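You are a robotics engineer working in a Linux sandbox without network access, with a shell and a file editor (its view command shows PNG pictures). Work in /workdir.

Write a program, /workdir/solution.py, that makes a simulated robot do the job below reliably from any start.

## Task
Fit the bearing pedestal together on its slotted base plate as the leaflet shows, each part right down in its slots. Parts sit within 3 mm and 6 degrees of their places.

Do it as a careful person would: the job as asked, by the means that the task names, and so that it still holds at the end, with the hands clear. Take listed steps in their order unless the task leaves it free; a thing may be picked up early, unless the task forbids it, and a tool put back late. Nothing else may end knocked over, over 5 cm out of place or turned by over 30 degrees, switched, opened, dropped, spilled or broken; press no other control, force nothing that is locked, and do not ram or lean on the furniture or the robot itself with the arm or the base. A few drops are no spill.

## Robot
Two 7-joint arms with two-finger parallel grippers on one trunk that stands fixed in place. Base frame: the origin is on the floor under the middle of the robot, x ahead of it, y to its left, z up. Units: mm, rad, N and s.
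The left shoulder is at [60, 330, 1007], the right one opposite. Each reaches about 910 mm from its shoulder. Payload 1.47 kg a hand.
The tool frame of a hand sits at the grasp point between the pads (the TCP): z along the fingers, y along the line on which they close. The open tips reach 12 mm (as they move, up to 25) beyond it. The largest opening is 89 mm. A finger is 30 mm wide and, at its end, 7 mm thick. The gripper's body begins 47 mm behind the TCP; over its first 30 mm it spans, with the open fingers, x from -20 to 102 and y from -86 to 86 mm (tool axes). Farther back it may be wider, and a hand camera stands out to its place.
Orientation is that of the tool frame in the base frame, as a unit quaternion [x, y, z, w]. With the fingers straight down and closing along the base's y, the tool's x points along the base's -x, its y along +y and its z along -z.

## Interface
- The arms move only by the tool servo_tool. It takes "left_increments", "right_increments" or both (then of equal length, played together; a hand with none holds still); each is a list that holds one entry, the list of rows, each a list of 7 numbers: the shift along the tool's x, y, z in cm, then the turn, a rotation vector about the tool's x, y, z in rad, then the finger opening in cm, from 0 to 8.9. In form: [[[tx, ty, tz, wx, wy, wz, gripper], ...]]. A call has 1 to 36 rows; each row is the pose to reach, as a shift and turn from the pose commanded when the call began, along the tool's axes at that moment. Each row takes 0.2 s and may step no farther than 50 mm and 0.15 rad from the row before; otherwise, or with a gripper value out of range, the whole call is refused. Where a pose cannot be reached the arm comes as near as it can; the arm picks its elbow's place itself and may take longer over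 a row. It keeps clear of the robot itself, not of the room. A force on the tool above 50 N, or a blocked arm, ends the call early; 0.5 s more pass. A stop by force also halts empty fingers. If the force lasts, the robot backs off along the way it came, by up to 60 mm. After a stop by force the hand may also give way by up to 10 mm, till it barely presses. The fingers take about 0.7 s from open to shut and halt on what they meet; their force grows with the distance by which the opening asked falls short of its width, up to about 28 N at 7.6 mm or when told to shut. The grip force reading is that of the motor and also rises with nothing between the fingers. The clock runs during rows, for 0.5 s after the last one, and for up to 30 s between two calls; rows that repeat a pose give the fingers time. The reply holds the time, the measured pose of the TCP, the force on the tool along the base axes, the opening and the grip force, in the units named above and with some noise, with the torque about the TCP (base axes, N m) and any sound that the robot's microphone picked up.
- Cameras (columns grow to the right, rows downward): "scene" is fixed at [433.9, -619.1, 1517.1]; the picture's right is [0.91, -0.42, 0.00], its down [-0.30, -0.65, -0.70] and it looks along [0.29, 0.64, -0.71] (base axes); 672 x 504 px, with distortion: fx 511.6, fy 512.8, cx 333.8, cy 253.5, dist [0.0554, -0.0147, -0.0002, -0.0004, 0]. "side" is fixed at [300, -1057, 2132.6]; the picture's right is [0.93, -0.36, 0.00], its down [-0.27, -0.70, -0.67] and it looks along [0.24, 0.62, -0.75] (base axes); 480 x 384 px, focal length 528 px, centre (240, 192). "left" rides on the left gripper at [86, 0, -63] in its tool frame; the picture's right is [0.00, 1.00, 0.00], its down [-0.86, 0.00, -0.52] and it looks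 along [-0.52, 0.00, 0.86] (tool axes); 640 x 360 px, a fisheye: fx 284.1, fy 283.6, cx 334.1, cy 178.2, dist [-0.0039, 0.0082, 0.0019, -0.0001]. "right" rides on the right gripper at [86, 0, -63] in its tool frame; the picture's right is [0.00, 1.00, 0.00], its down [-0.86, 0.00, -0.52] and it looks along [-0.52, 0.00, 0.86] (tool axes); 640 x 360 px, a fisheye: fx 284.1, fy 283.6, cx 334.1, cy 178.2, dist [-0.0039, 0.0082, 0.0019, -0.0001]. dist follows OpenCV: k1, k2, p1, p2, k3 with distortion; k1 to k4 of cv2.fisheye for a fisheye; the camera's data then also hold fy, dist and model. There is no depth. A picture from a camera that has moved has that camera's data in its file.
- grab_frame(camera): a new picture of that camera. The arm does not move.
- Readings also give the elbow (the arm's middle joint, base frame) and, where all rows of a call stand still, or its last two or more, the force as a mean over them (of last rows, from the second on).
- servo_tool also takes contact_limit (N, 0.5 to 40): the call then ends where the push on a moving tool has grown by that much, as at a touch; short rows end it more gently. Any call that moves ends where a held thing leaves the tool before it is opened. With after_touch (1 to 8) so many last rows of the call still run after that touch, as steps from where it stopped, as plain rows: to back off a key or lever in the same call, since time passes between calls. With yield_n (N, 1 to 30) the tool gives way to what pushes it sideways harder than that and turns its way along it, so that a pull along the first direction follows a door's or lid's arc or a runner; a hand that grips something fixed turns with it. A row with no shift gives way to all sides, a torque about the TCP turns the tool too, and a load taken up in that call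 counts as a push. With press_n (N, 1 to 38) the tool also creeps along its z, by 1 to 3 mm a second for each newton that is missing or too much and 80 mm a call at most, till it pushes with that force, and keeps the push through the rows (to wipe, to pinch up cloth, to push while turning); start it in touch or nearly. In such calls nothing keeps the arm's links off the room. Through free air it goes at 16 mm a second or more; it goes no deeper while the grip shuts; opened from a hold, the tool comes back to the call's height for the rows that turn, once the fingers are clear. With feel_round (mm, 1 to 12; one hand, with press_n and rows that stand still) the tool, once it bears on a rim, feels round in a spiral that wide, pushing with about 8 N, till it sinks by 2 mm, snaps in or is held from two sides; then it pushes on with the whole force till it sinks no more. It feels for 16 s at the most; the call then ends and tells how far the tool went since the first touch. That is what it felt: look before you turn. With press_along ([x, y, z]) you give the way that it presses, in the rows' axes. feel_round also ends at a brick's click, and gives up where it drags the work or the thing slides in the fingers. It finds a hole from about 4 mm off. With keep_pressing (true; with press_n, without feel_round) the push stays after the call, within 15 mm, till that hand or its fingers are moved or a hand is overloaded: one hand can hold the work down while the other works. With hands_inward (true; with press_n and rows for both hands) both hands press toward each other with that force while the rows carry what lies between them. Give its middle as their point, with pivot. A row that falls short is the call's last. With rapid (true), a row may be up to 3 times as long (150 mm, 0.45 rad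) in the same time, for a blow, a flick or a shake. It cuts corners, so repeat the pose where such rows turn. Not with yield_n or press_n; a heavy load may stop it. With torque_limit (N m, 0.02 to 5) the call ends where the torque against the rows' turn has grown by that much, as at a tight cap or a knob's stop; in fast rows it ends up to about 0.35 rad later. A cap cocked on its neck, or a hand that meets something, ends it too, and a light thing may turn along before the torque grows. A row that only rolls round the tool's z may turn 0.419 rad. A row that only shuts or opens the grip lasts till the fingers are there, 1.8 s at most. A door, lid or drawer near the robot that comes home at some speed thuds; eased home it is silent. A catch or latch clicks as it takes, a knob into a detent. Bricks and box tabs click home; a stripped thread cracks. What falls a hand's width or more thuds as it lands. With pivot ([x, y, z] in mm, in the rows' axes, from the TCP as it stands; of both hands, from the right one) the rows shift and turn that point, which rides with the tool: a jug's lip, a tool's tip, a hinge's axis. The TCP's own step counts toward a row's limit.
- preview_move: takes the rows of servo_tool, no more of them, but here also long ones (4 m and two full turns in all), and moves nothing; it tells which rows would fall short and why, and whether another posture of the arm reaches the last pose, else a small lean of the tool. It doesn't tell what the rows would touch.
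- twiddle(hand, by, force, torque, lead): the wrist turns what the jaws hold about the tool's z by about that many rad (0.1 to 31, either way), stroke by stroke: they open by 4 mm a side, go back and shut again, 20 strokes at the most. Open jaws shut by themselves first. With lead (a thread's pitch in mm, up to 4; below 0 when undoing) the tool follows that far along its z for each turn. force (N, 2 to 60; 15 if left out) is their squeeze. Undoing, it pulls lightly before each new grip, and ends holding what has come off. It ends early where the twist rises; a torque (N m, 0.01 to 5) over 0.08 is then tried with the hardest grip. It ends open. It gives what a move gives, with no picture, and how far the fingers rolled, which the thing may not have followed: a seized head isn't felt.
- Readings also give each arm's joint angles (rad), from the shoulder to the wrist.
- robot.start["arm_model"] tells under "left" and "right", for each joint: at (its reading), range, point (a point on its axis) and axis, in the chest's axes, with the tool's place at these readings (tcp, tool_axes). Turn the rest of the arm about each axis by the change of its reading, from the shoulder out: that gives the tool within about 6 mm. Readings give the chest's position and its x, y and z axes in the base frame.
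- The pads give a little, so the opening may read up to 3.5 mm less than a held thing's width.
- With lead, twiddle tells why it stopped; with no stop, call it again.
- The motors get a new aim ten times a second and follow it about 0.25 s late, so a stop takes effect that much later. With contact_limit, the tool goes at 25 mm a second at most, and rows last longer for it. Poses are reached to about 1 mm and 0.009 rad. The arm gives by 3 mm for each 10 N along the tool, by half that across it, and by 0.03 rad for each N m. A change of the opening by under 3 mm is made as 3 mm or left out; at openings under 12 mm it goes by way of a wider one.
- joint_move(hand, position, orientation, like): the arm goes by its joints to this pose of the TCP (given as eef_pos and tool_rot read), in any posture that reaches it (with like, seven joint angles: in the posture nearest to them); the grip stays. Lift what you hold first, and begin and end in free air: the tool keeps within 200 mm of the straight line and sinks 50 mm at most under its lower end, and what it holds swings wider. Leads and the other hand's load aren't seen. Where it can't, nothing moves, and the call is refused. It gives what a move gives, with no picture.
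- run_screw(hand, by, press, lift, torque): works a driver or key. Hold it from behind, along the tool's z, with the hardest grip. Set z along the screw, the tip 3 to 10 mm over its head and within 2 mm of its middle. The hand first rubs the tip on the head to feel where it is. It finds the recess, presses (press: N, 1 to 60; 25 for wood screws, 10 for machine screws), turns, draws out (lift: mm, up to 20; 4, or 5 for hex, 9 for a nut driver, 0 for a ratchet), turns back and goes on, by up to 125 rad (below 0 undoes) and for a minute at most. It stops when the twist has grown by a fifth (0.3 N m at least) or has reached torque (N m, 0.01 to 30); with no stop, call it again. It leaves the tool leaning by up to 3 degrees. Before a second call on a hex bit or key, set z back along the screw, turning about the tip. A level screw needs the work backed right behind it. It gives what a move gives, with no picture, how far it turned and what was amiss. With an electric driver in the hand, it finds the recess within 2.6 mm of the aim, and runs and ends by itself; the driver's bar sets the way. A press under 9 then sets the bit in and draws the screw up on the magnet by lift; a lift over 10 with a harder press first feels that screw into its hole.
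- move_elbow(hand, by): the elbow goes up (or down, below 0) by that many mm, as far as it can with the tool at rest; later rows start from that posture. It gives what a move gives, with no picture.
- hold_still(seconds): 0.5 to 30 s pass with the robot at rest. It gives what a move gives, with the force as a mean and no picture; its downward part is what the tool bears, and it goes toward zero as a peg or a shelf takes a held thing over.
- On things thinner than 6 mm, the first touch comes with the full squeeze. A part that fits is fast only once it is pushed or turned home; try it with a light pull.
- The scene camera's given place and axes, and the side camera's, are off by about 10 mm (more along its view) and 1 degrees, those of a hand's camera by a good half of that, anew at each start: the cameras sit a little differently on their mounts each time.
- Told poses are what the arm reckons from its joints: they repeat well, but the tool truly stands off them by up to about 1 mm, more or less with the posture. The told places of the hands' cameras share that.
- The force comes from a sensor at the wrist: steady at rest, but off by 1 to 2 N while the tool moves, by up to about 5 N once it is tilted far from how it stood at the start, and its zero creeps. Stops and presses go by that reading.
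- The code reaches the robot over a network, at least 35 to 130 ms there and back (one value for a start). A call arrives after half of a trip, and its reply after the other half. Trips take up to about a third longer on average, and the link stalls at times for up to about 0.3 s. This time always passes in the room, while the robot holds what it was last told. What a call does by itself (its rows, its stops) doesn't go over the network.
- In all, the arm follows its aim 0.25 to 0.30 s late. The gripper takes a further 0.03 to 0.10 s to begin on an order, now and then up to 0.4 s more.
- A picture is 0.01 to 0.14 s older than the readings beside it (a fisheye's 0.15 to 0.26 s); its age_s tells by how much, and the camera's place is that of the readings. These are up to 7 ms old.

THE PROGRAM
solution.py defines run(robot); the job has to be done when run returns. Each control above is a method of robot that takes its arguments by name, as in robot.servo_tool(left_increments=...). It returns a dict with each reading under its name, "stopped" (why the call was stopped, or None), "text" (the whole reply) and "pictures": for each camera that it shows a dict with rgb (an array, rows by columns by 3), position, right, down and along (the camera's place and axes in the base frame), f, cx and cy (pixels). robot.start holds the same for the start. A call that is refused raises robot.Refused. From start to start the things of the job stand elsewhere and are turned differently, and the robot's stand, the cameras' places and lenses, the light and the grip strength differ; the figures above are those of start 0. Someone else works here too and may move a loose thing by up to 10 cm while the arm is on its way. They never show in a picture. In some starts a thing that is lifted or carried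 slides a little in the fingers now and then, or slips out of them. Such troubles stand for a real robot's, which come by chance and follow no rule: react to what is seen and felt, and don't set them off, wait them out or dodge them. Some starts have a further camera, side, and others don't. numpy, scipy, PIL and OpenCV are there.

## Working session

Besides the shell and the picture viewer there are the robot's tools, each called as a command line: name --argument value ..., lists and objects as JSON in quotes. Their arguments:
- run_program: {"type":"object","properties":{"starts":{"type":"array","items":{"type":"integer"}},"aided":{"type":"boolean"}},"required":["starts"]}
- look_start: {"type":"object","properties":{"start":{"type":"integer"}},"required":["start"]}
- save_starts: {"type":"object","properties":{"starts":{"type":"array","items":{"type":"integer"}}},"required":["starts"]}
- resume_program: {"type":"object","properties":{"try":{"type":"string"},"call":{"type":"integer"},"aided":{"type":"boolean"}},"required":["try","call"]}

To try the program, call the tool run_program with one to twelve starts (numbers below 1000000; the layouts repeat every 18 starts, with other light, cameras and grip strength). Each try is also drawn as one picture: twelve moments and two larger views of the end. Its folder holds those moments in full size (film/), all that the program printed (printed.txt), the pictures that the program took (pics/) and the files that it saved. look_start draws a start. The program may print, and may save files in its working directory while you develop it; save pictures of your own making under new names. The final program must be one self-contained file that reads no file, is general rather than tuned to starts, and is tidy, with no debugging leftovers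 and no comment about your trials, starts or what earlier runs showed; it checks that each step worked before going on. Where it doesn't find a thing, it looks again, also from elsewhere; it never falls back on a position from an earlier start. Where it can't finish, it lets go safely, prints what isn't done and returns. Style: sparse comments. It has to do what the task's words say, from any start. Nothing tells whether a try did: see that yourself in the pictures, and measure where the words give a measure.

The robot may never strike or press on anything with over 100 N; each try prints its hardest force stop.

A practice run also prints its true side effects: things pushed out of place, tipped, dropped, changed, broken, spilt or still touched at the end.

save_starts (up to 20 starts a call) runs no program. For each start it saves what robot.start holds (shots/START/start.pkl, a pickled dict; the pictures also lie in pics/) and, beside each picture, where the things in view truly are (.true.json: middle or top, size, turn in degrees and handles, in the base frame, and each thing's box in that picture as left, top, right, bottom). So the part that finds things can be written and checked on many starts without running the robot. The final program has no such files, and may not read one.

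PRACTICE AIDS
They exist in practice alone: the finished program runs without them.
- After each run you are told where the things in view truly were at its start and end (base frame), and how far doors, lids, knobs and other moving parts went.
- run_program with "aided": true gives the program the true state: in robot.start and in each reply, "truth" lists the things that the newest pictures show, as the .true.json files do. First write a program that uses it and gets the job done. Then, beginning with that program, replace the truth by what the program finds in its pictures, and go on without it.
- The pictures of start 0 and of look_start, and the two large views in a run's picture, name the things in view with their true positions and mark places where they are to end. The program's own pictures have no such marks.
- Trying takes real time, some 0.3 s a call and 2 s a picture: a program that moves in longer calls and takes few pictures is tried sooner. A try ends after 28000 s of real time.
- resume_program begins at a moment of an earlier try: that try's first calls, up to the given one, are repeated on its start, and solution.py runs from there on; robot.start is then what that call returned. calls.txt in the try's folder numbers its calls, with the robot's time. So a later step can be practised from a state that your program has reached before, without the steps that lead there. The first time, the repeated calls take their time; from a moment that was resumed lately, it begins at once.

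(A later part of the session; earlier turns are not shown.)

```bash
cd /workdir; cat src/c_view.py
```

```text
# ---------------------------------------------------------------- pictures

def lookup(image, uv):
    return cv2.remap(np.float32(image), np.float32(uv), None, cv2.INTER_LINEAR)


def edge_gaps(image):
    """For each of eight directions, how many pixels away the next edge is."""
    image = cv2.GaussianBlur(np.float32(image), (0, 0), 0.8)
    gx, gy = (cv2.Sobel(image, cv2.CV_32F, *d) for d in ((1, 0), (0, 1)))
    edges = cv2.Canny(gx.astype(np.int16), gy.astype(np.int16), 18, 36, L2gradient=True) > 0
    turn = np.arctan2(2 * (gx * gy).sum(2), (gx * gx - gy * gy).sum(2))
    return np.array([cv2.distanceTransform(np.uint8(~edges | (np.cos(turn - k * np.pi / 4) < 0.75)), cv2.DIST_L2, 3)
                     .clip(0, 30).astype(np.float16) for k in range(8)])


def direction(u, v):
    return np.round(np.arctan2(v, u) * 8 / np.pi).astype(int) % 8


class View:
    """A hand camera's picture, with the pose of the tool and the opening when it was taken."""

    def __init__(self, picture, tcp, opening, hand):
        self.picture, self.opening, self.hand = picture, opening, hand
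        axes = square(np.c_[picture["right"], picture["down"], picture["along"]])
        self.tool = frame(tcp, axes @ NOMINAL_MOUNT[:3, :3].T)
        self.image = np.ascontiguousarray(picture["rgb"], np.uint8)
        self.height, self.width = self.image.shape[:2]

    @property
    def pose(self):
        return self.tool @ self.hand.mount

    def project(self, points):
        c = self.picture
        q = apply(inv(self.pose), points)
        r = np.hypot(q[..., 0], q[..., 1]) + 1e-9
        angle = np.minimum(np.arctan2(r, q[..., 2]), 1.6)
        scale = angle * np.polyval([*c["dist"][3::-1], 1], angle ** 2) / r
        return q[..., :2] * scale[..., None] * [c["f"], c["fy"]] + [c["cx"], c["cy"]]

    def mask(self):
        """0 at the rim of the picture, 1 on the fingers, 2 elsewhere."""
        v, u = np.mgrid[:self.height, :self.width]
        fingers = np.zeros(u.shape, np.uint8)
        for low, high in finger_boxes(self.opening):
            corners = np.array(list(itertools.product(*zip(low - 1.0, high + 1.0))))
            hull = cv2.convexHull(self.project(apply(self.tool, corners)).round().astype(np.int32))
            cv2.fillConvexPoly(fingers, hull, 1)
        mask = (np.hypot(u - self.picture["cx"], v - self.picture["cy"]) < 1.08 * self.picture["f"]) * (2 - fingers)
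        mask[:3] = mask[-3:] = mask[:, :3] = mask[:, -3:] = 0
        return mask

    def clear(self, uv, before_fingers=0):
        i = np.clip(uv + 0.5, 0, [self.width - 1, self.height - 1]).astype(int)
        return self.mask[i[..., 1], i[..., 0]] + before_fingers >= 2

    def shows(self, points):
        x, y, z = apply(inv(self.tool), points).T
        return self.clear(self.project(points), (x > 15.5) & (z < 100) & (np.abs(y) < self.opening / 2 + 3))

    def outlines(self):
        return edge_gaps(self.image)

    def stuff(self):
        """Three layers that tell where the picture has the colour of the table's top, of wood and of steel."""
        logs = np.log(cv2.GaussianBlur(np.float32(self.image), (0, 0), 1.0) + 4)
        tint = logs[..., ::2] - logs[..., 1:2]
        lit = tint[self.image.max(2) > 40]
        tint -= np.median(lit[lit[:, 0] < np.percentile(lit[:, 0], 30)], 0)
        bare, blue = np.linalg.norm(tint, axis=2) < 0.13, tint[..., 1] > 0
        return np.dstack([bare, ~bare & ~blue, ~bare & blue])

    def trace(self, shape, pose, others=()):
        """The shape's edge points that can be seen, their pixels, and the normals there."""
        e, eye = shape.edges, apply(inv(pose), self.pose[:3, 3])
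        sight = unit(eye - e[:, :3])
        one, two = (sight * e[:, 6:9]).sum(1), (sight * e[:, 9:12]).sum(1)
        e = e[(np.maximum(one, two) > 0) & ((e[:, 12] == 0) | (one * two < 0))]
        e = e[self.shows(apply(pose, e[:, :3]))]
        lifted = e[:, :3] + 0.4 * (e[:, 6:9] + e[:, 9:12])
        seen = ~shape.hides(lifted, eye)
        lifted = apply(pose, lifted)
        for other, at in others:
            if seen.any():
                seen[seen] = ~other.hides(apply(inv(at), lifted[seen]), apply(inv(at), self.pose[:3, 3]))
        e = e[seen]
        uv = self.project(apply(pose, e[:, :3]))
        along = self.project(apply(pose, e[:, :3] + e[:, 3:6])) - uv
        long = np.linalg.norm(along, axis=1) * np.linalg.norm(e[:, :3] - eye, axis=1) > 0.15 * self.picture["f"]
        return e[long, :3], uv[long], unit(along[long, ::-1] * [1, -1])

    def crossings(self, uv, normal, reach):
        """Offsets along the normals at which the picture has an edge, and each edge's contrast."""
        s = np.arange(-reach - 1, reach + 1.1, 0.5)
        line = uv[:, None] + s[:, None] * normal[:, None]
        side = (normal[:, ::-1] * [1, -1])[:, None]
        linear = cv2.LUT(self.image, np.linspace(0, 1, 256, dtype=np.float32) ** 2.2)
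        profile = sum(cv2.remap(linear, np.float32(line + k * side), None, cv2.INTER_CUBIC) for k in (-1, 0, 1)) / 3
        slope = np.linalg.norm(profile[:, 2:] - profile[:, :-2], axis=2)
        a, b, c = slope[:, :-2], slope[:, 1:-1], slope[:, 2:]
        contrast = b / (np.linalg.norm(profile[:, 2:-2], axis=2) + 0.01) ** 0.55
        offset = s[2:-2] + 0.25 * (a - c) / np.minimum(a - 2 * b + c, -1e-9)
        peak = (b >= a) & (b > c) & (contrast > 0.02)
        return np.where(peak, offset, 99.0), np.where(peak, contrast, 0.0)

    def slopes(self, points, pose):
        """How the pixels move with a small twist of the pose."""
        steps = np.r_[0.1, 0.1, 0.1, 1e-3, 1e-3, 1e-3]
        uv = self.project(apply(pose, points))
        return np.stack([(self.project(apply(pose @ twist(d), points)) - uv) / s
                         for d, s in zip(np.diag(steps), steps)], -1)


class Fit:
    """A pose, the share of the shape's visible edge points that lie on edges there, and how many are visible."""

    def __init__(self, pose, share=0.0, count=0):
        self.pose, self.share, self.count = pose, share, count
        self.merit = (share - 0.25) * np.sqrt(count)
        self.sure = share > 0.62 and count > 110


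def agreement(shape, pose, views, others=()):
    hits = []
    for view in views:
        _, uv, normal = view.trace(shape, pose, others)
        u, v = np.round(uv).astype(int).T
        hits.extend(view.outlines[direction(*normal.T), v, u] < 1.2)
    return Fit(pose, np.mean(hits), len(hits)) if len(hits) >= 12 else Fit(pose)


def search(shape, pose, views, spans, others=(), cell=1.5, keep=1):
    """The poses on a grid of twists (half widths in spans) whose edges lie best on the pictures' edges."""
    arms = [np.linalg.norm(np.cross(shape.points, axis), axis=1).max() for axis in (X, Y, Z)]
    steps = cell * np.r_[1, 1, 1, 1.4 / np.array(arms)]
    axes = [np.arange(-round(w / s), round(w / s) + 1) * s for w, s in zip(spans, steps)]
    grid = np.stack(np.meshgrid(*axes, indexing="ij"), -1).reshape(-1, 6)
    turns = Rotation.from_rotvec(grid[:, 3:]).as_matrix()
    score, total = np.zeros(len(grid)), 0
    for view in views:
        points, _, normal = view.trace(shape, pose, others)
        if len(points) < 8:
            continue
        some = np.random.default_rng(0).permutation(len(points))[:120]
        points, normal = points[some], normal[some]
        way = direction(*normal.T)
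        blur = max(1.2, 0.7 * cell * view.picture["f"] / np.linalg.norm(view.pose[:3, 3] - pose[:3, 3]))
        for part in np.array_split(np.arange(len(grid)), 1 + len(grid) // 2000):
            uv = view.project(apply(pose, points @ turns[part].transpose(0, 2, 1) + grid[part, None, :3]))
            i = np.clip(uv + 0.5, 0, [view.width - 1, view.height - 1]).astype(int)
            gap = view.outlines[way, i[..., 1], i[..., 0]].astype(np.float32)
            score[part] += np.exp(-0.5 * (gap / blur) ** 2).sum(1)
        total += len(points)
    score -= 1e-4 * max(total, 1) * np.linalg.norm(grid / steps, axis=1)
    block = score.reshape([len(a) for a in axes])
    peaks = np.flatnonzero(block == ndimage.maximum_filter(block, 3))
    return [pose @ twist(grid[i]) for i in peaks[np.argsort(-score[peaks])[:keep]]]


def fit(shape, pose, views, slack, others=(), reaches=(4, 2.5, 1.5), prior=None):
    """Draws the shape's edges onto the pictures' edges; slack is how far each twist from the prior may go."""
    prior = pose if prior is None else prior
    stiffness = np.diag(1 / np.square(slack))
    for reach in reaches:
        rows = []
        for view in views:
            points, uv, normal = view.trace(shape, pose, others)
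            if len(points):
                rows.append((np.einsum("ni,nij->nj", normal, view.slopes(points, pose)), *view.crossings(uv, normal, reach)))
        if sum(len(r[0]) for r in rows) < 12:
            return Fit(pose)
        J, offsets, contrast = (np.concatenate(r) for r in zip(*rows))
        trust = contrast / (contrast + 0.08)
        away, d, n = untwist(inv(prior) @ pose), np.zeros(6), np.arange(len(J))
        for width in np.geomspace(reach * 0.6, max(0.3, reach * 0.2), 8):
            miss = offsets - (J @ d)[:, None]
            weights = trust / (1 + (miss / width) ** 2) ** 2
            best = weights.argmax(1)
            miss, w = miss[n, best], weights[n, best]
            weight = J.T @ (J * w[:, None])
            d += np.linalg.solve(weight + stiffness, J.T @ (w * miss) - stiffness @ (away + d))
        pose = pose @ twist(d)
    return agreement(shape, pose, views, others)


CELL = 2.5
GRID = np.stack(np.meshgrid(np.arange(300, 1100, CELL), np.arange(-720, 800, CELL), indexing="ij"), -1)


def cells(xy):
    return np.clip(np.round((xy - GRID[0, 0]) / CELL).astype(np.int32), 0, np.array(GRID.shape[:2]) - 1)


class Chart:
    """The table from above, put together from several views."""
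    MARGIN = 100
    BARE, WOOD, STEEL = 8, 9, 10

    def __init__(self, views, table):
        self.views, self.table, self.levels = views, table, {}

    def level(self, height):
        """At this height above the table: eight layers of edges by their direction, and the three colours."""
        if height not in self.levels:
            points = np.dstack([GRID, np.full(GRID.shape[:2], self.table + height)])
            total, seen = 0.0, 1e-3
            for view in self.views:
                sight, uv = view.pose[:3, 3] - points, view.project(points)
                weight = np.float32(view.clear(uv) * sight[..., 2] ** 4 * 1e5 / (sight ** 2).sum(-1) ** 3)
                weight = cv2.erode(weight, np.ones((3, 3), np.uint8))
                edges = np.exp(-0.5 * (np.float32(edge_gaps(lookup(view.image, uv))) / 1.2) ** 2)
                total = total + np.r_[edges, lookup(view.stuff, uv).transpose(2, 0, 1)] * weight
                seen = seen + weight
            self.levels[height] = total / seen
        return self.levels[height]

    def outline(self):
        _, labels = cv2.connectedComponents(cv2.erode(np.uint8(self.level(0)[self.BARE] > 0.6), np.ones((5, 5), np.uint8)))
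        large = np.flatnonzero(np.bincount(labels.ravel())[1:] > 0.02 * labels.size) + 1
        return cv2.convexHull(np.float32(GRID[np.isin(labels, large)]))[:, 0]

    def match(self, loops, height, filling, yaws, keep):
        """Poses at this height at which the closed outlines lie on edges and the first one holds the filling."""
        edges = Prism(loops[0], 0, 1, loops[1:]).edges(4.0)
        edges = edges[edges[:, 8] > 0.5]
        edges = edges[np.linspace(0, len(edges) - 1, min(len(edges), 120)).astype(int)]
        inner = np.array([p for p in np.random.default_rng(0).uniform(loops[0].min(0), loops[0].max(0), (80, 2))
                          if cv2.pointPolygonTest(np.float32(loops[0]), tuple(p), False) > 0])[:30]
        layers = np.pad(np.float32([*self.level(height)[:8], filling]), [(0, 0), (self.MARGIN,) * 2, (self.MARGIN,) * 2])
        rows, columns = filling.shape
        best, turn = np.zeros((2, rows, columns), np.float32)

        def mean(channels, points):
            total = np.zeros((rows, columns), np.float32)
            for k, (i, j) in zip(channels, np.round(points / CELL).astype(int) + self.MARGIN):
                total += layers[k, i:i + rows, j:j + columns]
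            return total / len(points)

        for yaw in yaws:
            R = rot(Z, yaw)[:2, :2]
            normals = edges[:, 9:11] @ R.T
            score = mean(direction(normals[:, 1], normals[:, 0]), edges[:, :2] @ R.T) * mean([8] * len(inner), inner @ R.T) ** 2
            turn[score > best] = yaw
            best = np.maximum(best, score)
        peaks = np.argwhere((best == ndimage.maximum_filter(best, 9)) & (best > 0.03))
        peaks = peaks[np.argsort(-best[tuple(peaks.T)])[:keep]]
        return [flat(*GRID[i, j], self.table + height, turn[i, j]) for i, j in peaks]


class Traces:
    """The places above the table at which several views agree on edges of steel that no known thing accounts for."""
    LAYERS = 46

    def __init__(self, views, scene):
        self.corner = np.r_[GRID[0, 0], scene.table + CELL]
        inside = scene.on_table(GRID) > 5
        total, seen = np.zeros((2, *inside.shape, self.LAYERS), np.float32)
        for view in views:
            layers = self.strange(view, scene)
            for k in range(self.LAYERS):
                points = np.c_[GRID[inside], np.full(inside.sum(), self.corner[2] + k * CELL)]
                i = np.clip(view.project(points) + 0.5, 0, [view.width - 1, view.height - 1]).astype(int)
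                weight = 1 / (1 + (((points - view.pose[:3, 3]) ** 2).sum(1) / 450 ** 2) ** 2)
                strange, telling = layers[i[:, 1], i[:, 0]].T * weight
                total[inside, k] += strange
                seen[inside, k] += telling
        self.field = (total / (seen + 0.7)) ** 3
        voxels = np.argwhere(self.field > 0.03)
        self.field[tuple(voxels[scene.gap(self.corner + voxels * CELL, scene.known()) < 1].T)] = 0

    @staticmethod
    def strange(view, scene):
        """Two layers: how near each pixel is to such an edge, and whether the view can tell."""
        edges, known = view.outlines == 0, np.zeros(view.outlines.shape, np.uint8)
        telling = np.uint8(view.mask == 2)
        for thing in scene.known():
            _, uv, normal = view.trace(thing.shape, thing.pose, scene.around(thing))
            for p, n in zip(uv, normal):
                a, b = (np.round(p + s * n[::-1] * [1, -1]).astype(int).tolist() for s in (3, -3))
                cv2.line(known[direction(*n)], a, b, 1, 4)
            if thing is scene.leaflet:
                corners = view.project(apply(thing.pose, thing.shape.points)).round().astype(np.int32)
                cv2.fillConvexPoly(telling, cv2.convexHull(corners), 0)
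        steel = ndimage.binary_dilation(ndimage.binary_opening(view.stuff[..., 2]), iterations=2)
        strange = edges.any(0) & ~(edges & (known > 0)).any(0) & steel
        gaps = cv2.distanceTransform(np.uint8(~strange), cv2.DIST_L2, 3)
        return np.dstack([np.exp(-0.5 * (gaps / 1.4) ** 2) * telling, telling])

    def score(self, field, points, R, p):
        scores = []
        for some in np.array_split(np.arange(len(p)), 1 + len(p) // 5000):
            i = ((points @ R[some].transpose(0, 2, 1) + p[some, None] - self.corner) / CELL + 0.5).astype(np.int32)
            sunk, i = i[..., 2] < -1, np.clip(i, 0, np.array(field.shape) - 1)
            scores.append((field[i[..., 0], i[..., 1], i[..., 2]] - sunk).mean(1))
        return np.concatenate(scores)

    def hunt(self, shape, keep=14, seeds=300000):
        """Poses, however tilted, that lay a plate's rim on the traces: drawn through three of them, then climbed."""
        rng, axes, size = np.random.default_rng(0), shape.prisms[0].place[:3, :3], np.linalg.norm(shape.half)
        rim = rng.permutation(shape.points[np.abs(shape.edges[:, 3:6] @ axes[:, 2]) < 0.5])[:80] - shape.middle
        strongest = np.argpartition(self.field.ravel(), -3000)[-3000:]
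        cloud = self.corner + np.transpose(np.unravel_index(strongest, self.field.shape)) * CELL
        near = cKDTree(cloud).query_ball_point(cloud, size)
        counts, near = np.array([len(n) for n in near]), np.concatenate(near)
        first = rng.integers(len(cloud), size=seeds)
        a, b = (cloud[near[np.cumsum(counts)[first] - 1 - rng.integers(counts[first])]] - cloud[first]
                + rng.normal(0, 0.5, (seeds, 3)) for _ in range(2))
        normal = unit(np.cross(a, b))
        along = unit(np.cross(normal, rng.normal(size=(seeds, 3))))
        R = np.stack([along, np.cross(normal, along), normal], 2) @ axes.T
        p = cloud[first] - (R @ rim[rng.integers(len(rim), size=seeds), :, None])[..., 0]
        soft = ndimage.gaussian_filter(ndimage.maximum_filter(self.field, 3), 1.0)
        arms = np.linalg.norm(shape.half * (1 - np.eye(3)), axis=1) / 1.3
        for field, count, scales in ((soft, 2500, np.geomspace(5, 2, 75)), (self.field, 1000, np.geomspace(2.5, 0.6, 150))):
            best = np.argsort(-self.score(field, rim[:40], R, p))[:count]
            R, p = R[best], p[best]
            values = self.score(field, rim, R, p)
            for scale in scales:
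                step = rng.normal(0, scale, (count, 6)) * (rng.random((count, 6)) < 0.5)
                turned, moved = R @ Rotation.from_rotvec(step[:, 3:] / arms).as_matrix(), p + (R @ step[:, :3, None])[..., 0]
                tried = self.score(field, rim, turned, moved)
                better = tried > values
                R[better], p[better], values[better] = turned[better], moved[better], tried[better]
        found = []
        for i in np.argsort(-values):
            if len(found) < keep and all(apart(frame(p[i], R[i]), other, size) > 12 for other in found):
                found.append(frame(p[i], R[i]))
        return [pose @ frame(-shape.middle) for pose in found]
```

```bash
cd /workdir; cat src/d_scene.py src/e_hand.py
```

```text
# ---------------------------------------------------------------- the things on the table

FLAT_SLACK = [10, 10, 1.5, 0.004, 0.004, 0.05]
FREE_SLACK = [10, 10, 10, 0.3, 0.3, 0.2]
HALF_TURN = flat(0, 0, 0, np.pi)
LYING = frame(R=rot(Y, QUARTER)) @ frame(-5.5 * Z)
OVERTURNED = frame(R=rot(X, np.pi))


class Thing:
    """at is its pose in the frame of its holder (a board, the base plate or a hand), or else on the table."""

    def __init__(self, name, shape, at=None, holder=None, kind=None):
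        self.name, self.shape, self.at, self.holder, self.kind = name, shape, at, holder, kind

    @property
    def pose(self):
        return self.at if self.holder is None else self.holder.pose @ self.at

    def put(self, pose, holder=None):
        self.at, self.holder = pose if holder is None else inv(holder.pose) @ pose, holder


class Scene:
    def __init__(self):
        def part(kind, at=None, holder=None):
            return Thing(kind.name, kind.shape, at, holder, kind)

        self.table, self.outline = 740.0, None
        self.base, self.top, self.bosses = Thing("base plate", BASE), part(TOPS), [part(BOSSES), part(BOSSES)]
        self.large, self.small = Thing("large board", LARGE_BOARD), Thing("small board", SMALL_BOARD)
        self.rest, self.leaflet = Thing("plate rest", REST), Thing("leaflet", LEAFLET)
        self.things = [
            self.leaflet, self.base, self.large, self.small, self.top, self.rest, *self.bosses,
            *(part(WEBS, flat(0, y, 0), self.large) for y in (58, 8)),
            *(part(LUGS, flat(x, -52, 0, QUARTER), self.large) for x in (-80, -30)),
            *(part(RIBS, flat(x, 0, 0, QUARTER), self.small) for x in (-92, -40)),
            *(part(GUSSETS, flat(x, 40 * s, 0, s * QUARTER), self.small) for x in (20, 80) for s in (1, -1))]

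    def parts(self, holder):
        return [t for t in self.things if t.holder is holder]

    def whole(self, thing):
        return Group([(thing.shape, np.eye(4)), *((part.shape, part.at) for part in self.parts(thing))])

    def known(self, *but):
        """The things whose place is known, but for these and what they hold."""
        return [t for t in self.things if t not in but and t.holder not in but
                and t.at is not None and (t.holder is None or t.holder.pose is not None)]

    def around(self, *but):
        return [(t.shape, t.pose) for t in self.known(*but)]

    def loose(self):
        return [t for t in self.known() if t.kind and t.holder is None]

    def sits(self, part, place):
        return part.holder is self.base and np.linalg.norm(part.at[:3, 3] - place[:3, 3]) < 2.5

    def waiting(self, kind):
        return [t for t in self.things if t.kind is kind and not any(self.sits(t, p) for p in kind.places)]

    def open_places(self, kind):
        return [p for p in kind.places if not any(self.sits(t, p) for t in self.things)]

    def gap(self, points, things):
        """How far each point is from the table and these things."""
        gaps = points[..., 2] - self.table
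        for thing in things:
            local = apply(inv(thing.pose), points)
            near = (np.abs(local - thing.shape.middle) < thing.shape.half + 15).all(-1)
            if near.any():
                gaps[near] = np.minimum(gaps[near], thing.shape.distance(local[near]))
        return gaps

    def relief(self, placed):
        """How high these shapes stand above the table at each cell."""
        heights = np.zeros(GRID.shape[:2], np.float32)
        solids = [apply(pose @ p.place, np.array([(*xy, z) for xy in p.loops[0] for z in (p.low, p.high)]))
                  for shape, pose in placed for p in shape.prisms]
        for points in sorted(solids, key=lambda p: p[:, 2].max()):
            cv2.fillConvexPoly(heights, cv2.convexHull(cells(points[:, :2])[:, ::-1].copy()), points[:, 2].max() - self.table)
        return heights

    def vacancy(self, placed):
        """A function that tells how far places are from these shapes, as seen from above."""
        gaps = cv2.distanceTransform(np.uint8(self.relief(placed) == 0), cv2.DIST_L2, 5) * CELL
        return lambda xy: gaps[tuple(np.moveaxis(cells(xy), -1, 0))]

    def on_table(self, xy):
        """How far inside the table's rim these places are."""
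        inward = unit(np.roll(self.outline, -1, 0) - self.outline) @ [[0, 1], [-1, 0]]
        return (xy @ inward.T - (self.outline * inward).sum(1)).min(-1)

    def match(self, thing, pose, views, spans, slack, cell=1.5):
        shape, others = self.whole(thing), self.around(thing)
        return fit(shape, search(shape, pose, views, spans, others, cell)[0], views, slack, others)

    def best_views(self, views, pose, count):
        """The nearest views of this place, all by one hand."""
        def remoteness(view):
            sight = view.pose[:3, 3] - pose[:3, 3]
            return np.linalg.norm(sight) / unit(sight)[2]

        corners = pose[:3, 3] + np.c_[rect(0, 0, 24, 24), np.zeros(4)]
        views = sorted((v for v in views if v.shows(corners).all()), key=remoteness)
        by_hand = [[v for v in views if v.hand is hand][:count] for hand in dict.fromkeys(v.hand for v in views)]
        return max(by_hand, key=lambda some: sum(1 / remoteness(v) for v in some), default=[])

    def confirm(self, part, views):
        """False where the views tell that the part is not at its place; on a board it may lean in its slots."""
        views, others = self.best_views(views, part.pose, 4), self.around(part)
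        seen = agreement(part.shape, part.pose, views, others)
        if part.holder is not self.base:
            leaning = self.match(part, part.pose, views, [0, 0, 0, 0.25, 0, 0], [0.1, 1, 0.3, 0.1, 0.002, 0.002])
            if leaning.share > max(seen.share + 0.1, 0.55) and leaning.merit > seen.merit:
                seen = leaning
                part.put(seen.pose, part.holder)
        return seen.share > 0.42 or seen.count < 50

    def guesses(self, thing, chart):
        half, loops = np.radians(np.arange(0, 180, 2.5)), thing.shape.prisms[0].loops
        inside = self.on_table(GRID) > -40
        if thing is not self.leaflet and self.leaflet.at is not None:
            x, y = ((GRID - self.leaflet.at[:2, 3]) @ self.leaflet.at[:2, :2]).transpose(2, 0, 1)
            inside &= (x < -4) | (np.abs(y) > 215 + 0.5 * x)

        def match(outlines, height, colour, yaws, keep, allowed=True, anyway=0):
            return chart.match(outlines, height, chart.level(height)[colour] * inside * allowed + anyway, yaws, keep)

        if thing is self.leaflet:
            return match([rect(10, 0, 20, 420)], 0, Chart.STEEL, np.radians(np.arange(-45, 46, 1.5)), 6)
        if thing is self.base:
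            return [pose @ turn for pose in match(loops, 8, Chart.STEEL, half, 3) for turn in (np.eye(4), HALF_TURN)
                    if turn is not HALF_TURN or self.parts(thing)]
        if thing in (self.large, self.small):
            return [shifted(pose, Z) @ turn for pose in match(loops[:1], 17, Chart.WOOD, half, 3) for turn in (np.eye(4), HALF_TURN)]
        if thing is self.top:
            return [pose for height in (8, 17, 25) for pose in match(loops, height, Chart.STEEL, half, 2)]
        relief = self.relief(self.around(thing))
        if thing is self.rest:
            under_top = self.relief([(t.shape, t.pose) for t in self.known() if t is self.top]) > 0
            return [shifted(pose, -Z) for pose in match([REST_OUTLINE], 17, Chart.WOOD, half, 4, relief == 0, 0.7 * under_top)]
        found = []
        for ground, lower, upper in ((0, 17, 25), (8, 17, 33), (18, 33, 43), (76, 94, 101)):
            free = ndimage.binary_erosion(np.abs(relief - ground) < 3)
            if free.any():
                found += [shifted(pose, -18 * Z) for pose in match(loops, upper, Chart.STEEL, [0.0], 4, free)]
                for pose in match(loops[:1], lower, Chart.STEEL, [0.0], 2, free):
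                    found.append(flat(*pose[:2, 3], self.table + ground + 18) @ OVERTURNED)
                    found += [flat(*pose[:2, 3], self.table + ground + 13, yaw) @ LYING for yaw in 2 * half[::9]]
        return found

    def settle(self, thing, pose, views, span):
        """Fits the thing to the views, starting within span of this pose."""
        if thing.kind is None:
            return self.match(thing, pose, views, [span, span, 0, 0, 0, 0.05], FLAT_SLACK, 2.0)
        if thing.kind is TOPS:
            return self.match(thing, pose, views, [span, span, 5, 0.42, 0.18, 0.05], FREE_SLACK, 2.5)
        if thing.kind is not BOSSES:
            return self.match(thing, pose, views, [span, 2.5, span, 0, 0.05, 0], FREE_SLACK, 2.5)
        if abs(pose[2, 2]) > 0.5:
            return self.match(thing, pose, views, [span, span, 0, 0, 0, 0], [5, 5, 1, 0.02, 0.02, 0.01])
        return self.match(thing, pose, views, [0, span, span, 0.4, 0, 0], [1, 5, 5, 0.3, 0.02, 0.01])

    def candidates(self, thing, chart):
        """The places all over the chart at which the thing may be, the likeliest first."""
        fits = []
        if thing.kind in (None, TOPS, BOSSES):
            fits = [self.settle(thing, pose, self.best_views(chart.views, pose, 3), 5 if thing.kind else 10)
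                    for pose in self.guesses(thing, chart)]
        if thing.kind and not any(f.sure for f in fits):
            fits += [fit(thing.shape, pose, self.best_views(chart.views, pose, 3), FREE_SLACK, self.around(thing))
                     for pose in Traces(chart.views, self).hunt(thing.shape)]
        return sorted((f for f in fits if f.share > 0.35 and self.has_room(thing, f.pose)), key=lambda f: -f.merit)

    def has_room(self, thing, pose):
        return thing.kind is None or np.mean(self.gap(apply(pose, thing.shape.points), self.known(thing)) < -1.5) < 0.2

    def adopt(self, thing, pose):
        """Takes the thing to be at this pose; a part that stands in a place on the base plate counts as fitted."""
        if thing.kind is TOPS and pose[2, 2] < 0:
            pose = pose @ frame(-8 * Z) @ OVERTURNED
        thing.put(pose)
        for place in self.open_places(thing.kind) if thing.kind and self.base.at is not None else ():
            goal = self.base.pose @ place
            if min(apart(goal @ turn, pose, 0 if thing.kind is BOSSES else 30) for turn in thing.kind.turns) < 2.2:
                thing.at, thing.holder = place, self.base


# ---------------------------------------------------------------- the arms

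CLEAR, TRAVEL = 848.0, 890.0


class Trouble(Exception):
    """A step did not work."""


def viewpoint(target, distance, azimuth, elevation):
    R = pointing(azimuth, np.radians(58.85 - elevation))
    return frame(target - R @ apply(NOMINAL_MOUNT, distance * Z), R)


def backed(pose, distance):
    """The tool's pose moved upward in the plane of its pads."""
    return shifted(pose, distance * unit(Z - pose[2, 1] * pose[:3, 1]))


class Chain:
    def __init__(self, start, name):
        model, origin, axes = start["arm_model"][name], np.array(start["chest position"]), np.array(start["chest axes"])
        self.at = np.array(model["at"])
        self.low, self.high = np.array(model["range"]).T
        self.points, self.axes = np.array(model["point"]) @ axes + origin, unit(np.array(model["axis"]) @ axes)
        self.tool = frame(np.array(model["tcp"]) @ axes + origin, square((np.array(model["tool_axes"]) @ axes).T))
        self.sense = np.sign(self.axes[0, 2])

    def forward(self, q):
        R, t = np.tile(np.eye(3), (len(q), 1, 1)), np.zeros((len(q), 3))
        points, axes = [], []
        for point, axis, angle in zip(self.points, self.axes, (q - self.at).T[..., None, None]):
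            points.append(R @ point + t)
            axes.append(R @ axis)
            K = np.cross(np.eye(3), axis)
            R = R + np.sin(angle) * (R @ K) + (1 - np.cos(angle)) * (R @ (K @ K))
            t = points[-1] - R @ point
        T = np.tile(np.eye(4), (len(q), 1, 1))
        T[:, :3, :3], T[:, :3, 3] = R, t
        return T @ self.tool, np.stack(points, 1), np.stack(axes, 1)

    def refine(self, poses, q, rounds=25):
        for _ in range(rounds):
            T, points, axes = self.forward(q)
            D = poses[:, :3, :3] @ T[:, :3, :3].transpose(0, 2, 1)
            turn = Rotation.from_quat(np.c_[D[:, 2, 1] - D[:, 1, 2], D[:, 0, 2] - D[:, 2, 0], D[:, 1, 0] - D[:, 0, 1],
                                            1.000001 + np.trace(D, axis1=1, axis2=2)]).as_rotvec()
            error = np.c_[(poses[:, :3, 3] - T[:, :3, 3]) / 300, turn]
            J = np.concatenate([np.cross(axes, T[:, None, :3, 3] - points) / 300, axes], 2)
            step = (J @ np.linalg.solve(J.transpose(0, 2, 1) @ J + 1e-3 * np.eye(6), error[..., None]))[..., 0]
            q = q + step / np.maximum(1, np.abs(step).max(1, keepdims=True) / 0.5)
            q[:, 6] = (q[:, 6] + np.pi) % (2 * np.pi) - np.pi
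            q[:, 3] = np.maximum(q[:, 3], 0.6)
        return q, np.linalg.norm(error, axis=1) * 300

    def strain(self, q):
        room = np.minimum(q - self.low, self.high - q).min(1)
        cost = (0.5 * q[:, 2] ** 2 + 0.1 * q[:, 4] ** 2 + 8 * np.maximum(0, 1.1 - q[:, 3]) ** 2
                + 12 * np.maximum(0, 0.45 - room) ** 2 + 2 * np.maximum(0, 0.4 - q[:, 5]) ** 2)
        return np.where((room > 0.1) & (np.abs(q[:, 2]) < 1.3), cost, np.inf)

    def room(self, poses):
        """How far within the arm's reach these poses lie."""
        out = poses[..., :3, 3] - 247 * poses[..., :3, 2] - self.points[0]
        along = (out * poses[..., :3, 2]).sum(-1)
        return 644 - np.hypot(along, np.sqrt(np.abs((out ** 2).sum(-1) - along ** 2)) - 76)

    def solve(self, poses):
        """An elbow-up posture for each pose, and its strain: infinite where the pose is out of reach."""
        poses = np.reshape(poses, (-1, 4, 4))
        q, cost = np.zeros((len(poses), 7)), np.full(len(poses), np.inf)
        out = poses[:, :3, 3] - 247 * poses[:, :3, 2] - self.points[0]
        near, bearing = self.room(poses) > -5, np.arctan2(out[:, 1], out[:, 0])
        for swing in (0.0, 0.45, -0.45, 0.9, -0.9):
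            todo = np.flatnonzero(near & (cost > 0.5 * swing ** 2 + 0.1))
            if len(todo):
                seeds = np.tile([0, 0.5, swing, 1.5, 0, 1.0, 0], (len(todo), 1))
                seeds[:, 0] = self.sense * bearing[todo] - 0.7 * swing
                seeds[:, 6] = np.arctan2(poses[todo, 1, 0], poses[todo, 0, 0]) - bearing[todo]
                seeds[:, 6] *= -self.sense
                found, error = self.refine(poses[todo], seeds)
                strain = np.where(error < 0.3, self.strain(found), np.inf)
                better = strain < cost[todo]
                q[todo[better]], cost[todo[better]] = found[better], strain[better]
        return q, cost


class Hand:
    def __init__(self, job, name):
        self.job, self.name = job, name
        self.chain = Chain(job.robot.start, name)
        self.side = 1 if name == "left" else -1
        self.mount = NOMINAL_MOUNT
        self.aim, self.order, self.grasp = self.pose, 89.0, None

    def read(self, key):
        return np.array(self.job.reply[f"{self.name}_{key}"], float)

    @property
    def pose(self):
        return frame(self.read("eef_pos"), Rotation.from_quat(self.read("tool_rot")).as_matrix())

    @property
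    def opening(self):
        return float(self.read("grip_width"))

    @property
    def load(self):
        return next(iter(self.job.scene.parts(self)), None)

    @property
    def hold(self):
        """The grasp as the load sits now."""
        return self.grasp._replace(pose=inv(self.load.at))

    @property
    def other(self):
        return self.job.hands[self.job.hands[0] is self]

    def uses(self, grasps):
        return any(grasp is self.grasp for grasp in grasps)

    def follow(self, poses, opening=None, **options):
        """One servo call through these poses; tells why it stopped early, if it did."""
        self.order = self.order if opening is None else float(opening)
        rows = [[*(untwist(inv(self.aim) @ p) / [10, 10, 10, 1, 1, 1]).tolist(), self.order / 10] for p in poses]
        stopped = self.job.call("servo_tool", **{f"{self.name}_increments": [rows]}, **options)
        line = unit(poses[-1][:3, 3] - self.aim[:3, 3])
        if stopped and "on the row's line" in stopped:
            self.aim = frame(self.aim[:3, 3] + line * (line @ (self.pose - self.aim)[:3, 3]), poses[-1][:3, :3])
        else:
            self.aim = self.pose if stopped or "press_n" in options or apart(self.pose, poses[-1]) > 15 else poses[-1]
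        return stopped

    def slide(self, *poses, opening=None, step=30.0, **options):
        rows = [self.aim]
        for pose in poses:
            start, way = rows[-1], untwist(inv(rows[-1]) @ pose)
            count = np.ceil(max(np.linalg.norm(way[:3]) / step, np.linalg.norm(way[3:]) / 0.12))
            count = int(np.clip(count, 1, 35 // len(poses)))
            rows += [start @ twist(way * (i + 1) / count) for i in range(count)]
        return self.follow(rows[1:] + rows[-1:], opening, **options)

    def grip(self, opening):
        self.follow([self.aim] * 4, opening)

    def push(self, pose, force, step=2):
        """Moves toward the pose till something bears the push, twice over; tells whether something did."""
        return all(self.slide(pose, step=step, contact_limit=limit) for limit in (force, force + 2))

    def feel(self):
        self.follow([self.aim] * 2, press_n=10, feel_round=3, press_along=(-self.aim[2, :3]).tolist())

    @property
    def bulk(self):
        """Points of the gripper and its load."""
        points = gripper(26)[0]
        return np.vstack([points, apply(self.load.at, self.load.shape.points)]) if self.load else points

    def raised(self, pose, height):
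        """The pose lifted till all of the gripper and its load is above this height."""
        return shifted(pose, Z * max(0.0, height - apply(pose, self.bulk)[:, 2].min()))

    def overhead(self, pose):
        """The pose at travelling height, drawn toward the shoulder as far as reach demands, and a posture for it."""
        high = self.raised(pose, TRAVEL)
        inward = unit((self.chain.points[0] - high[:3, 3]) * [1, 1, 0])
        drawn = np.arange(0, 160, 10)
        poses = np.array([shifted(high, inward * d) for d in drawn])
        postures, strain = self.chain.solve(poses)
        if not np.isfinite(strain.min()):
            raise Trouble(f"the {self.name} arm can't get there")
        best = np.argmin(strain + 0.02 * drawn)
        return poses[best], postures[best]

    def swing(self, pose, posture, splits=2):
        """Goes by the joints, in stages where the direct way would stray or dip."""
        path = self.chain.forward(np.linspace(self.read("joint angles"), posture, 21))[0]
        ends = np.linspace(path[0], path[-1], 21)[:, :3, 3]
        bulk = self.bulk[::5] @ path[:, :3, :3].transpose(0, 2, 1) + path[:, None, :3, 3]
        stray = path[:, :3, 3] - ends
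        lowest, farthest = bulk[..., 2].min(1), bulk[..., 0].max(1)
        if splits and (np.linalg.norm(stray, axis=1).max() > 130 or path[:, 2, 3].min() < ends[:, 2].min() - 35
                       or lowest.min() < min(CLEAR + 10, lowest[0] - 5) or farthest.max() > max(820, *farthest[::20] + 30)):
            halfway = self.raised(frame(ends[10], path[10, :3, :3]), TRAVEL + 20)
            found, error = self.chain.refine(halfway[None], (self.read("joint angles") + posture)[None] / 2)
            if error[0] < 1 and (found > self.chain.low).all() and (found < self.chain.high).all():
                self.job.note("split", halfway, np.linalg.norm(stray, axis=1).max(), lowest.min(), farthest.max())
                self.swing(halfway, found[0], splits - 1)
                return self.swing(pose, posture, splits - 1)
            self.job.note("no split", error)
        stopped = self.job.call("joint_move", hand=self.name, position=pose[:3, 3].tolist(), like=posture.tolist(),
                                orientation=Rotation.from_matrix(pose[:3, :3]).as_quat().tolist())
        self.aim = self.pose if stopped else pose
        if stopped:
            raise Trouble(f"the {self.name} arm was stopped on its way")

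    def jump(self, pose):
        self.rise()
        self.swing(pose, self.chain.solve(pose)[0][0])

    def rise(self):
        if self.raised(self.aim, TRAVEL)[2, 3] > self.aim[2, 3] + 3:
            self.slide(self.raised(self.aim, CLEAR), self.overhead(self.aim)[0])

    def travel(self, pose, opening=None):
        """Goes over everything to this pose; among the things, only as far as nothing is touched."""
        clear = self.raised(pose, CLEAR)
        if apart(clear, self.raised(self.aim, CLEAR), 100) > 20:
            self.job.make_way(self)
            self.rise()
            self.swing(*self.overhead(pose))
        near = clear if self.aim[2, 3] > clear[2, 3] - 3 else self.aim
        if apart(self.aim, near) > 0.5 or opening not in (None, self.order):
            self.slide(near, opening=opening)
        if apart(self.aim, pose) > 0.5 and self.push(pose, 6, step=10):
            raise Trouble(f"the {self.name} hand met something")

    def retire(self):
        place = (580, 480 * self.side, 960) if self.load else (380, 540 * self.side, 1030)
        self.travel(frame(place, pointing(-0.3 * self.side)))

    def look(self):
        self.job.call("hold_still", seconds=0.5)
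        if apart(self.aim, self.pose) > 2:
            self.aim = self.pose
        picture = self.job.robot.grab_frame(camera=self.name)["pictures"][self.name]
        return View(picture, self.read("eef_pos"), self.opening, self)
```

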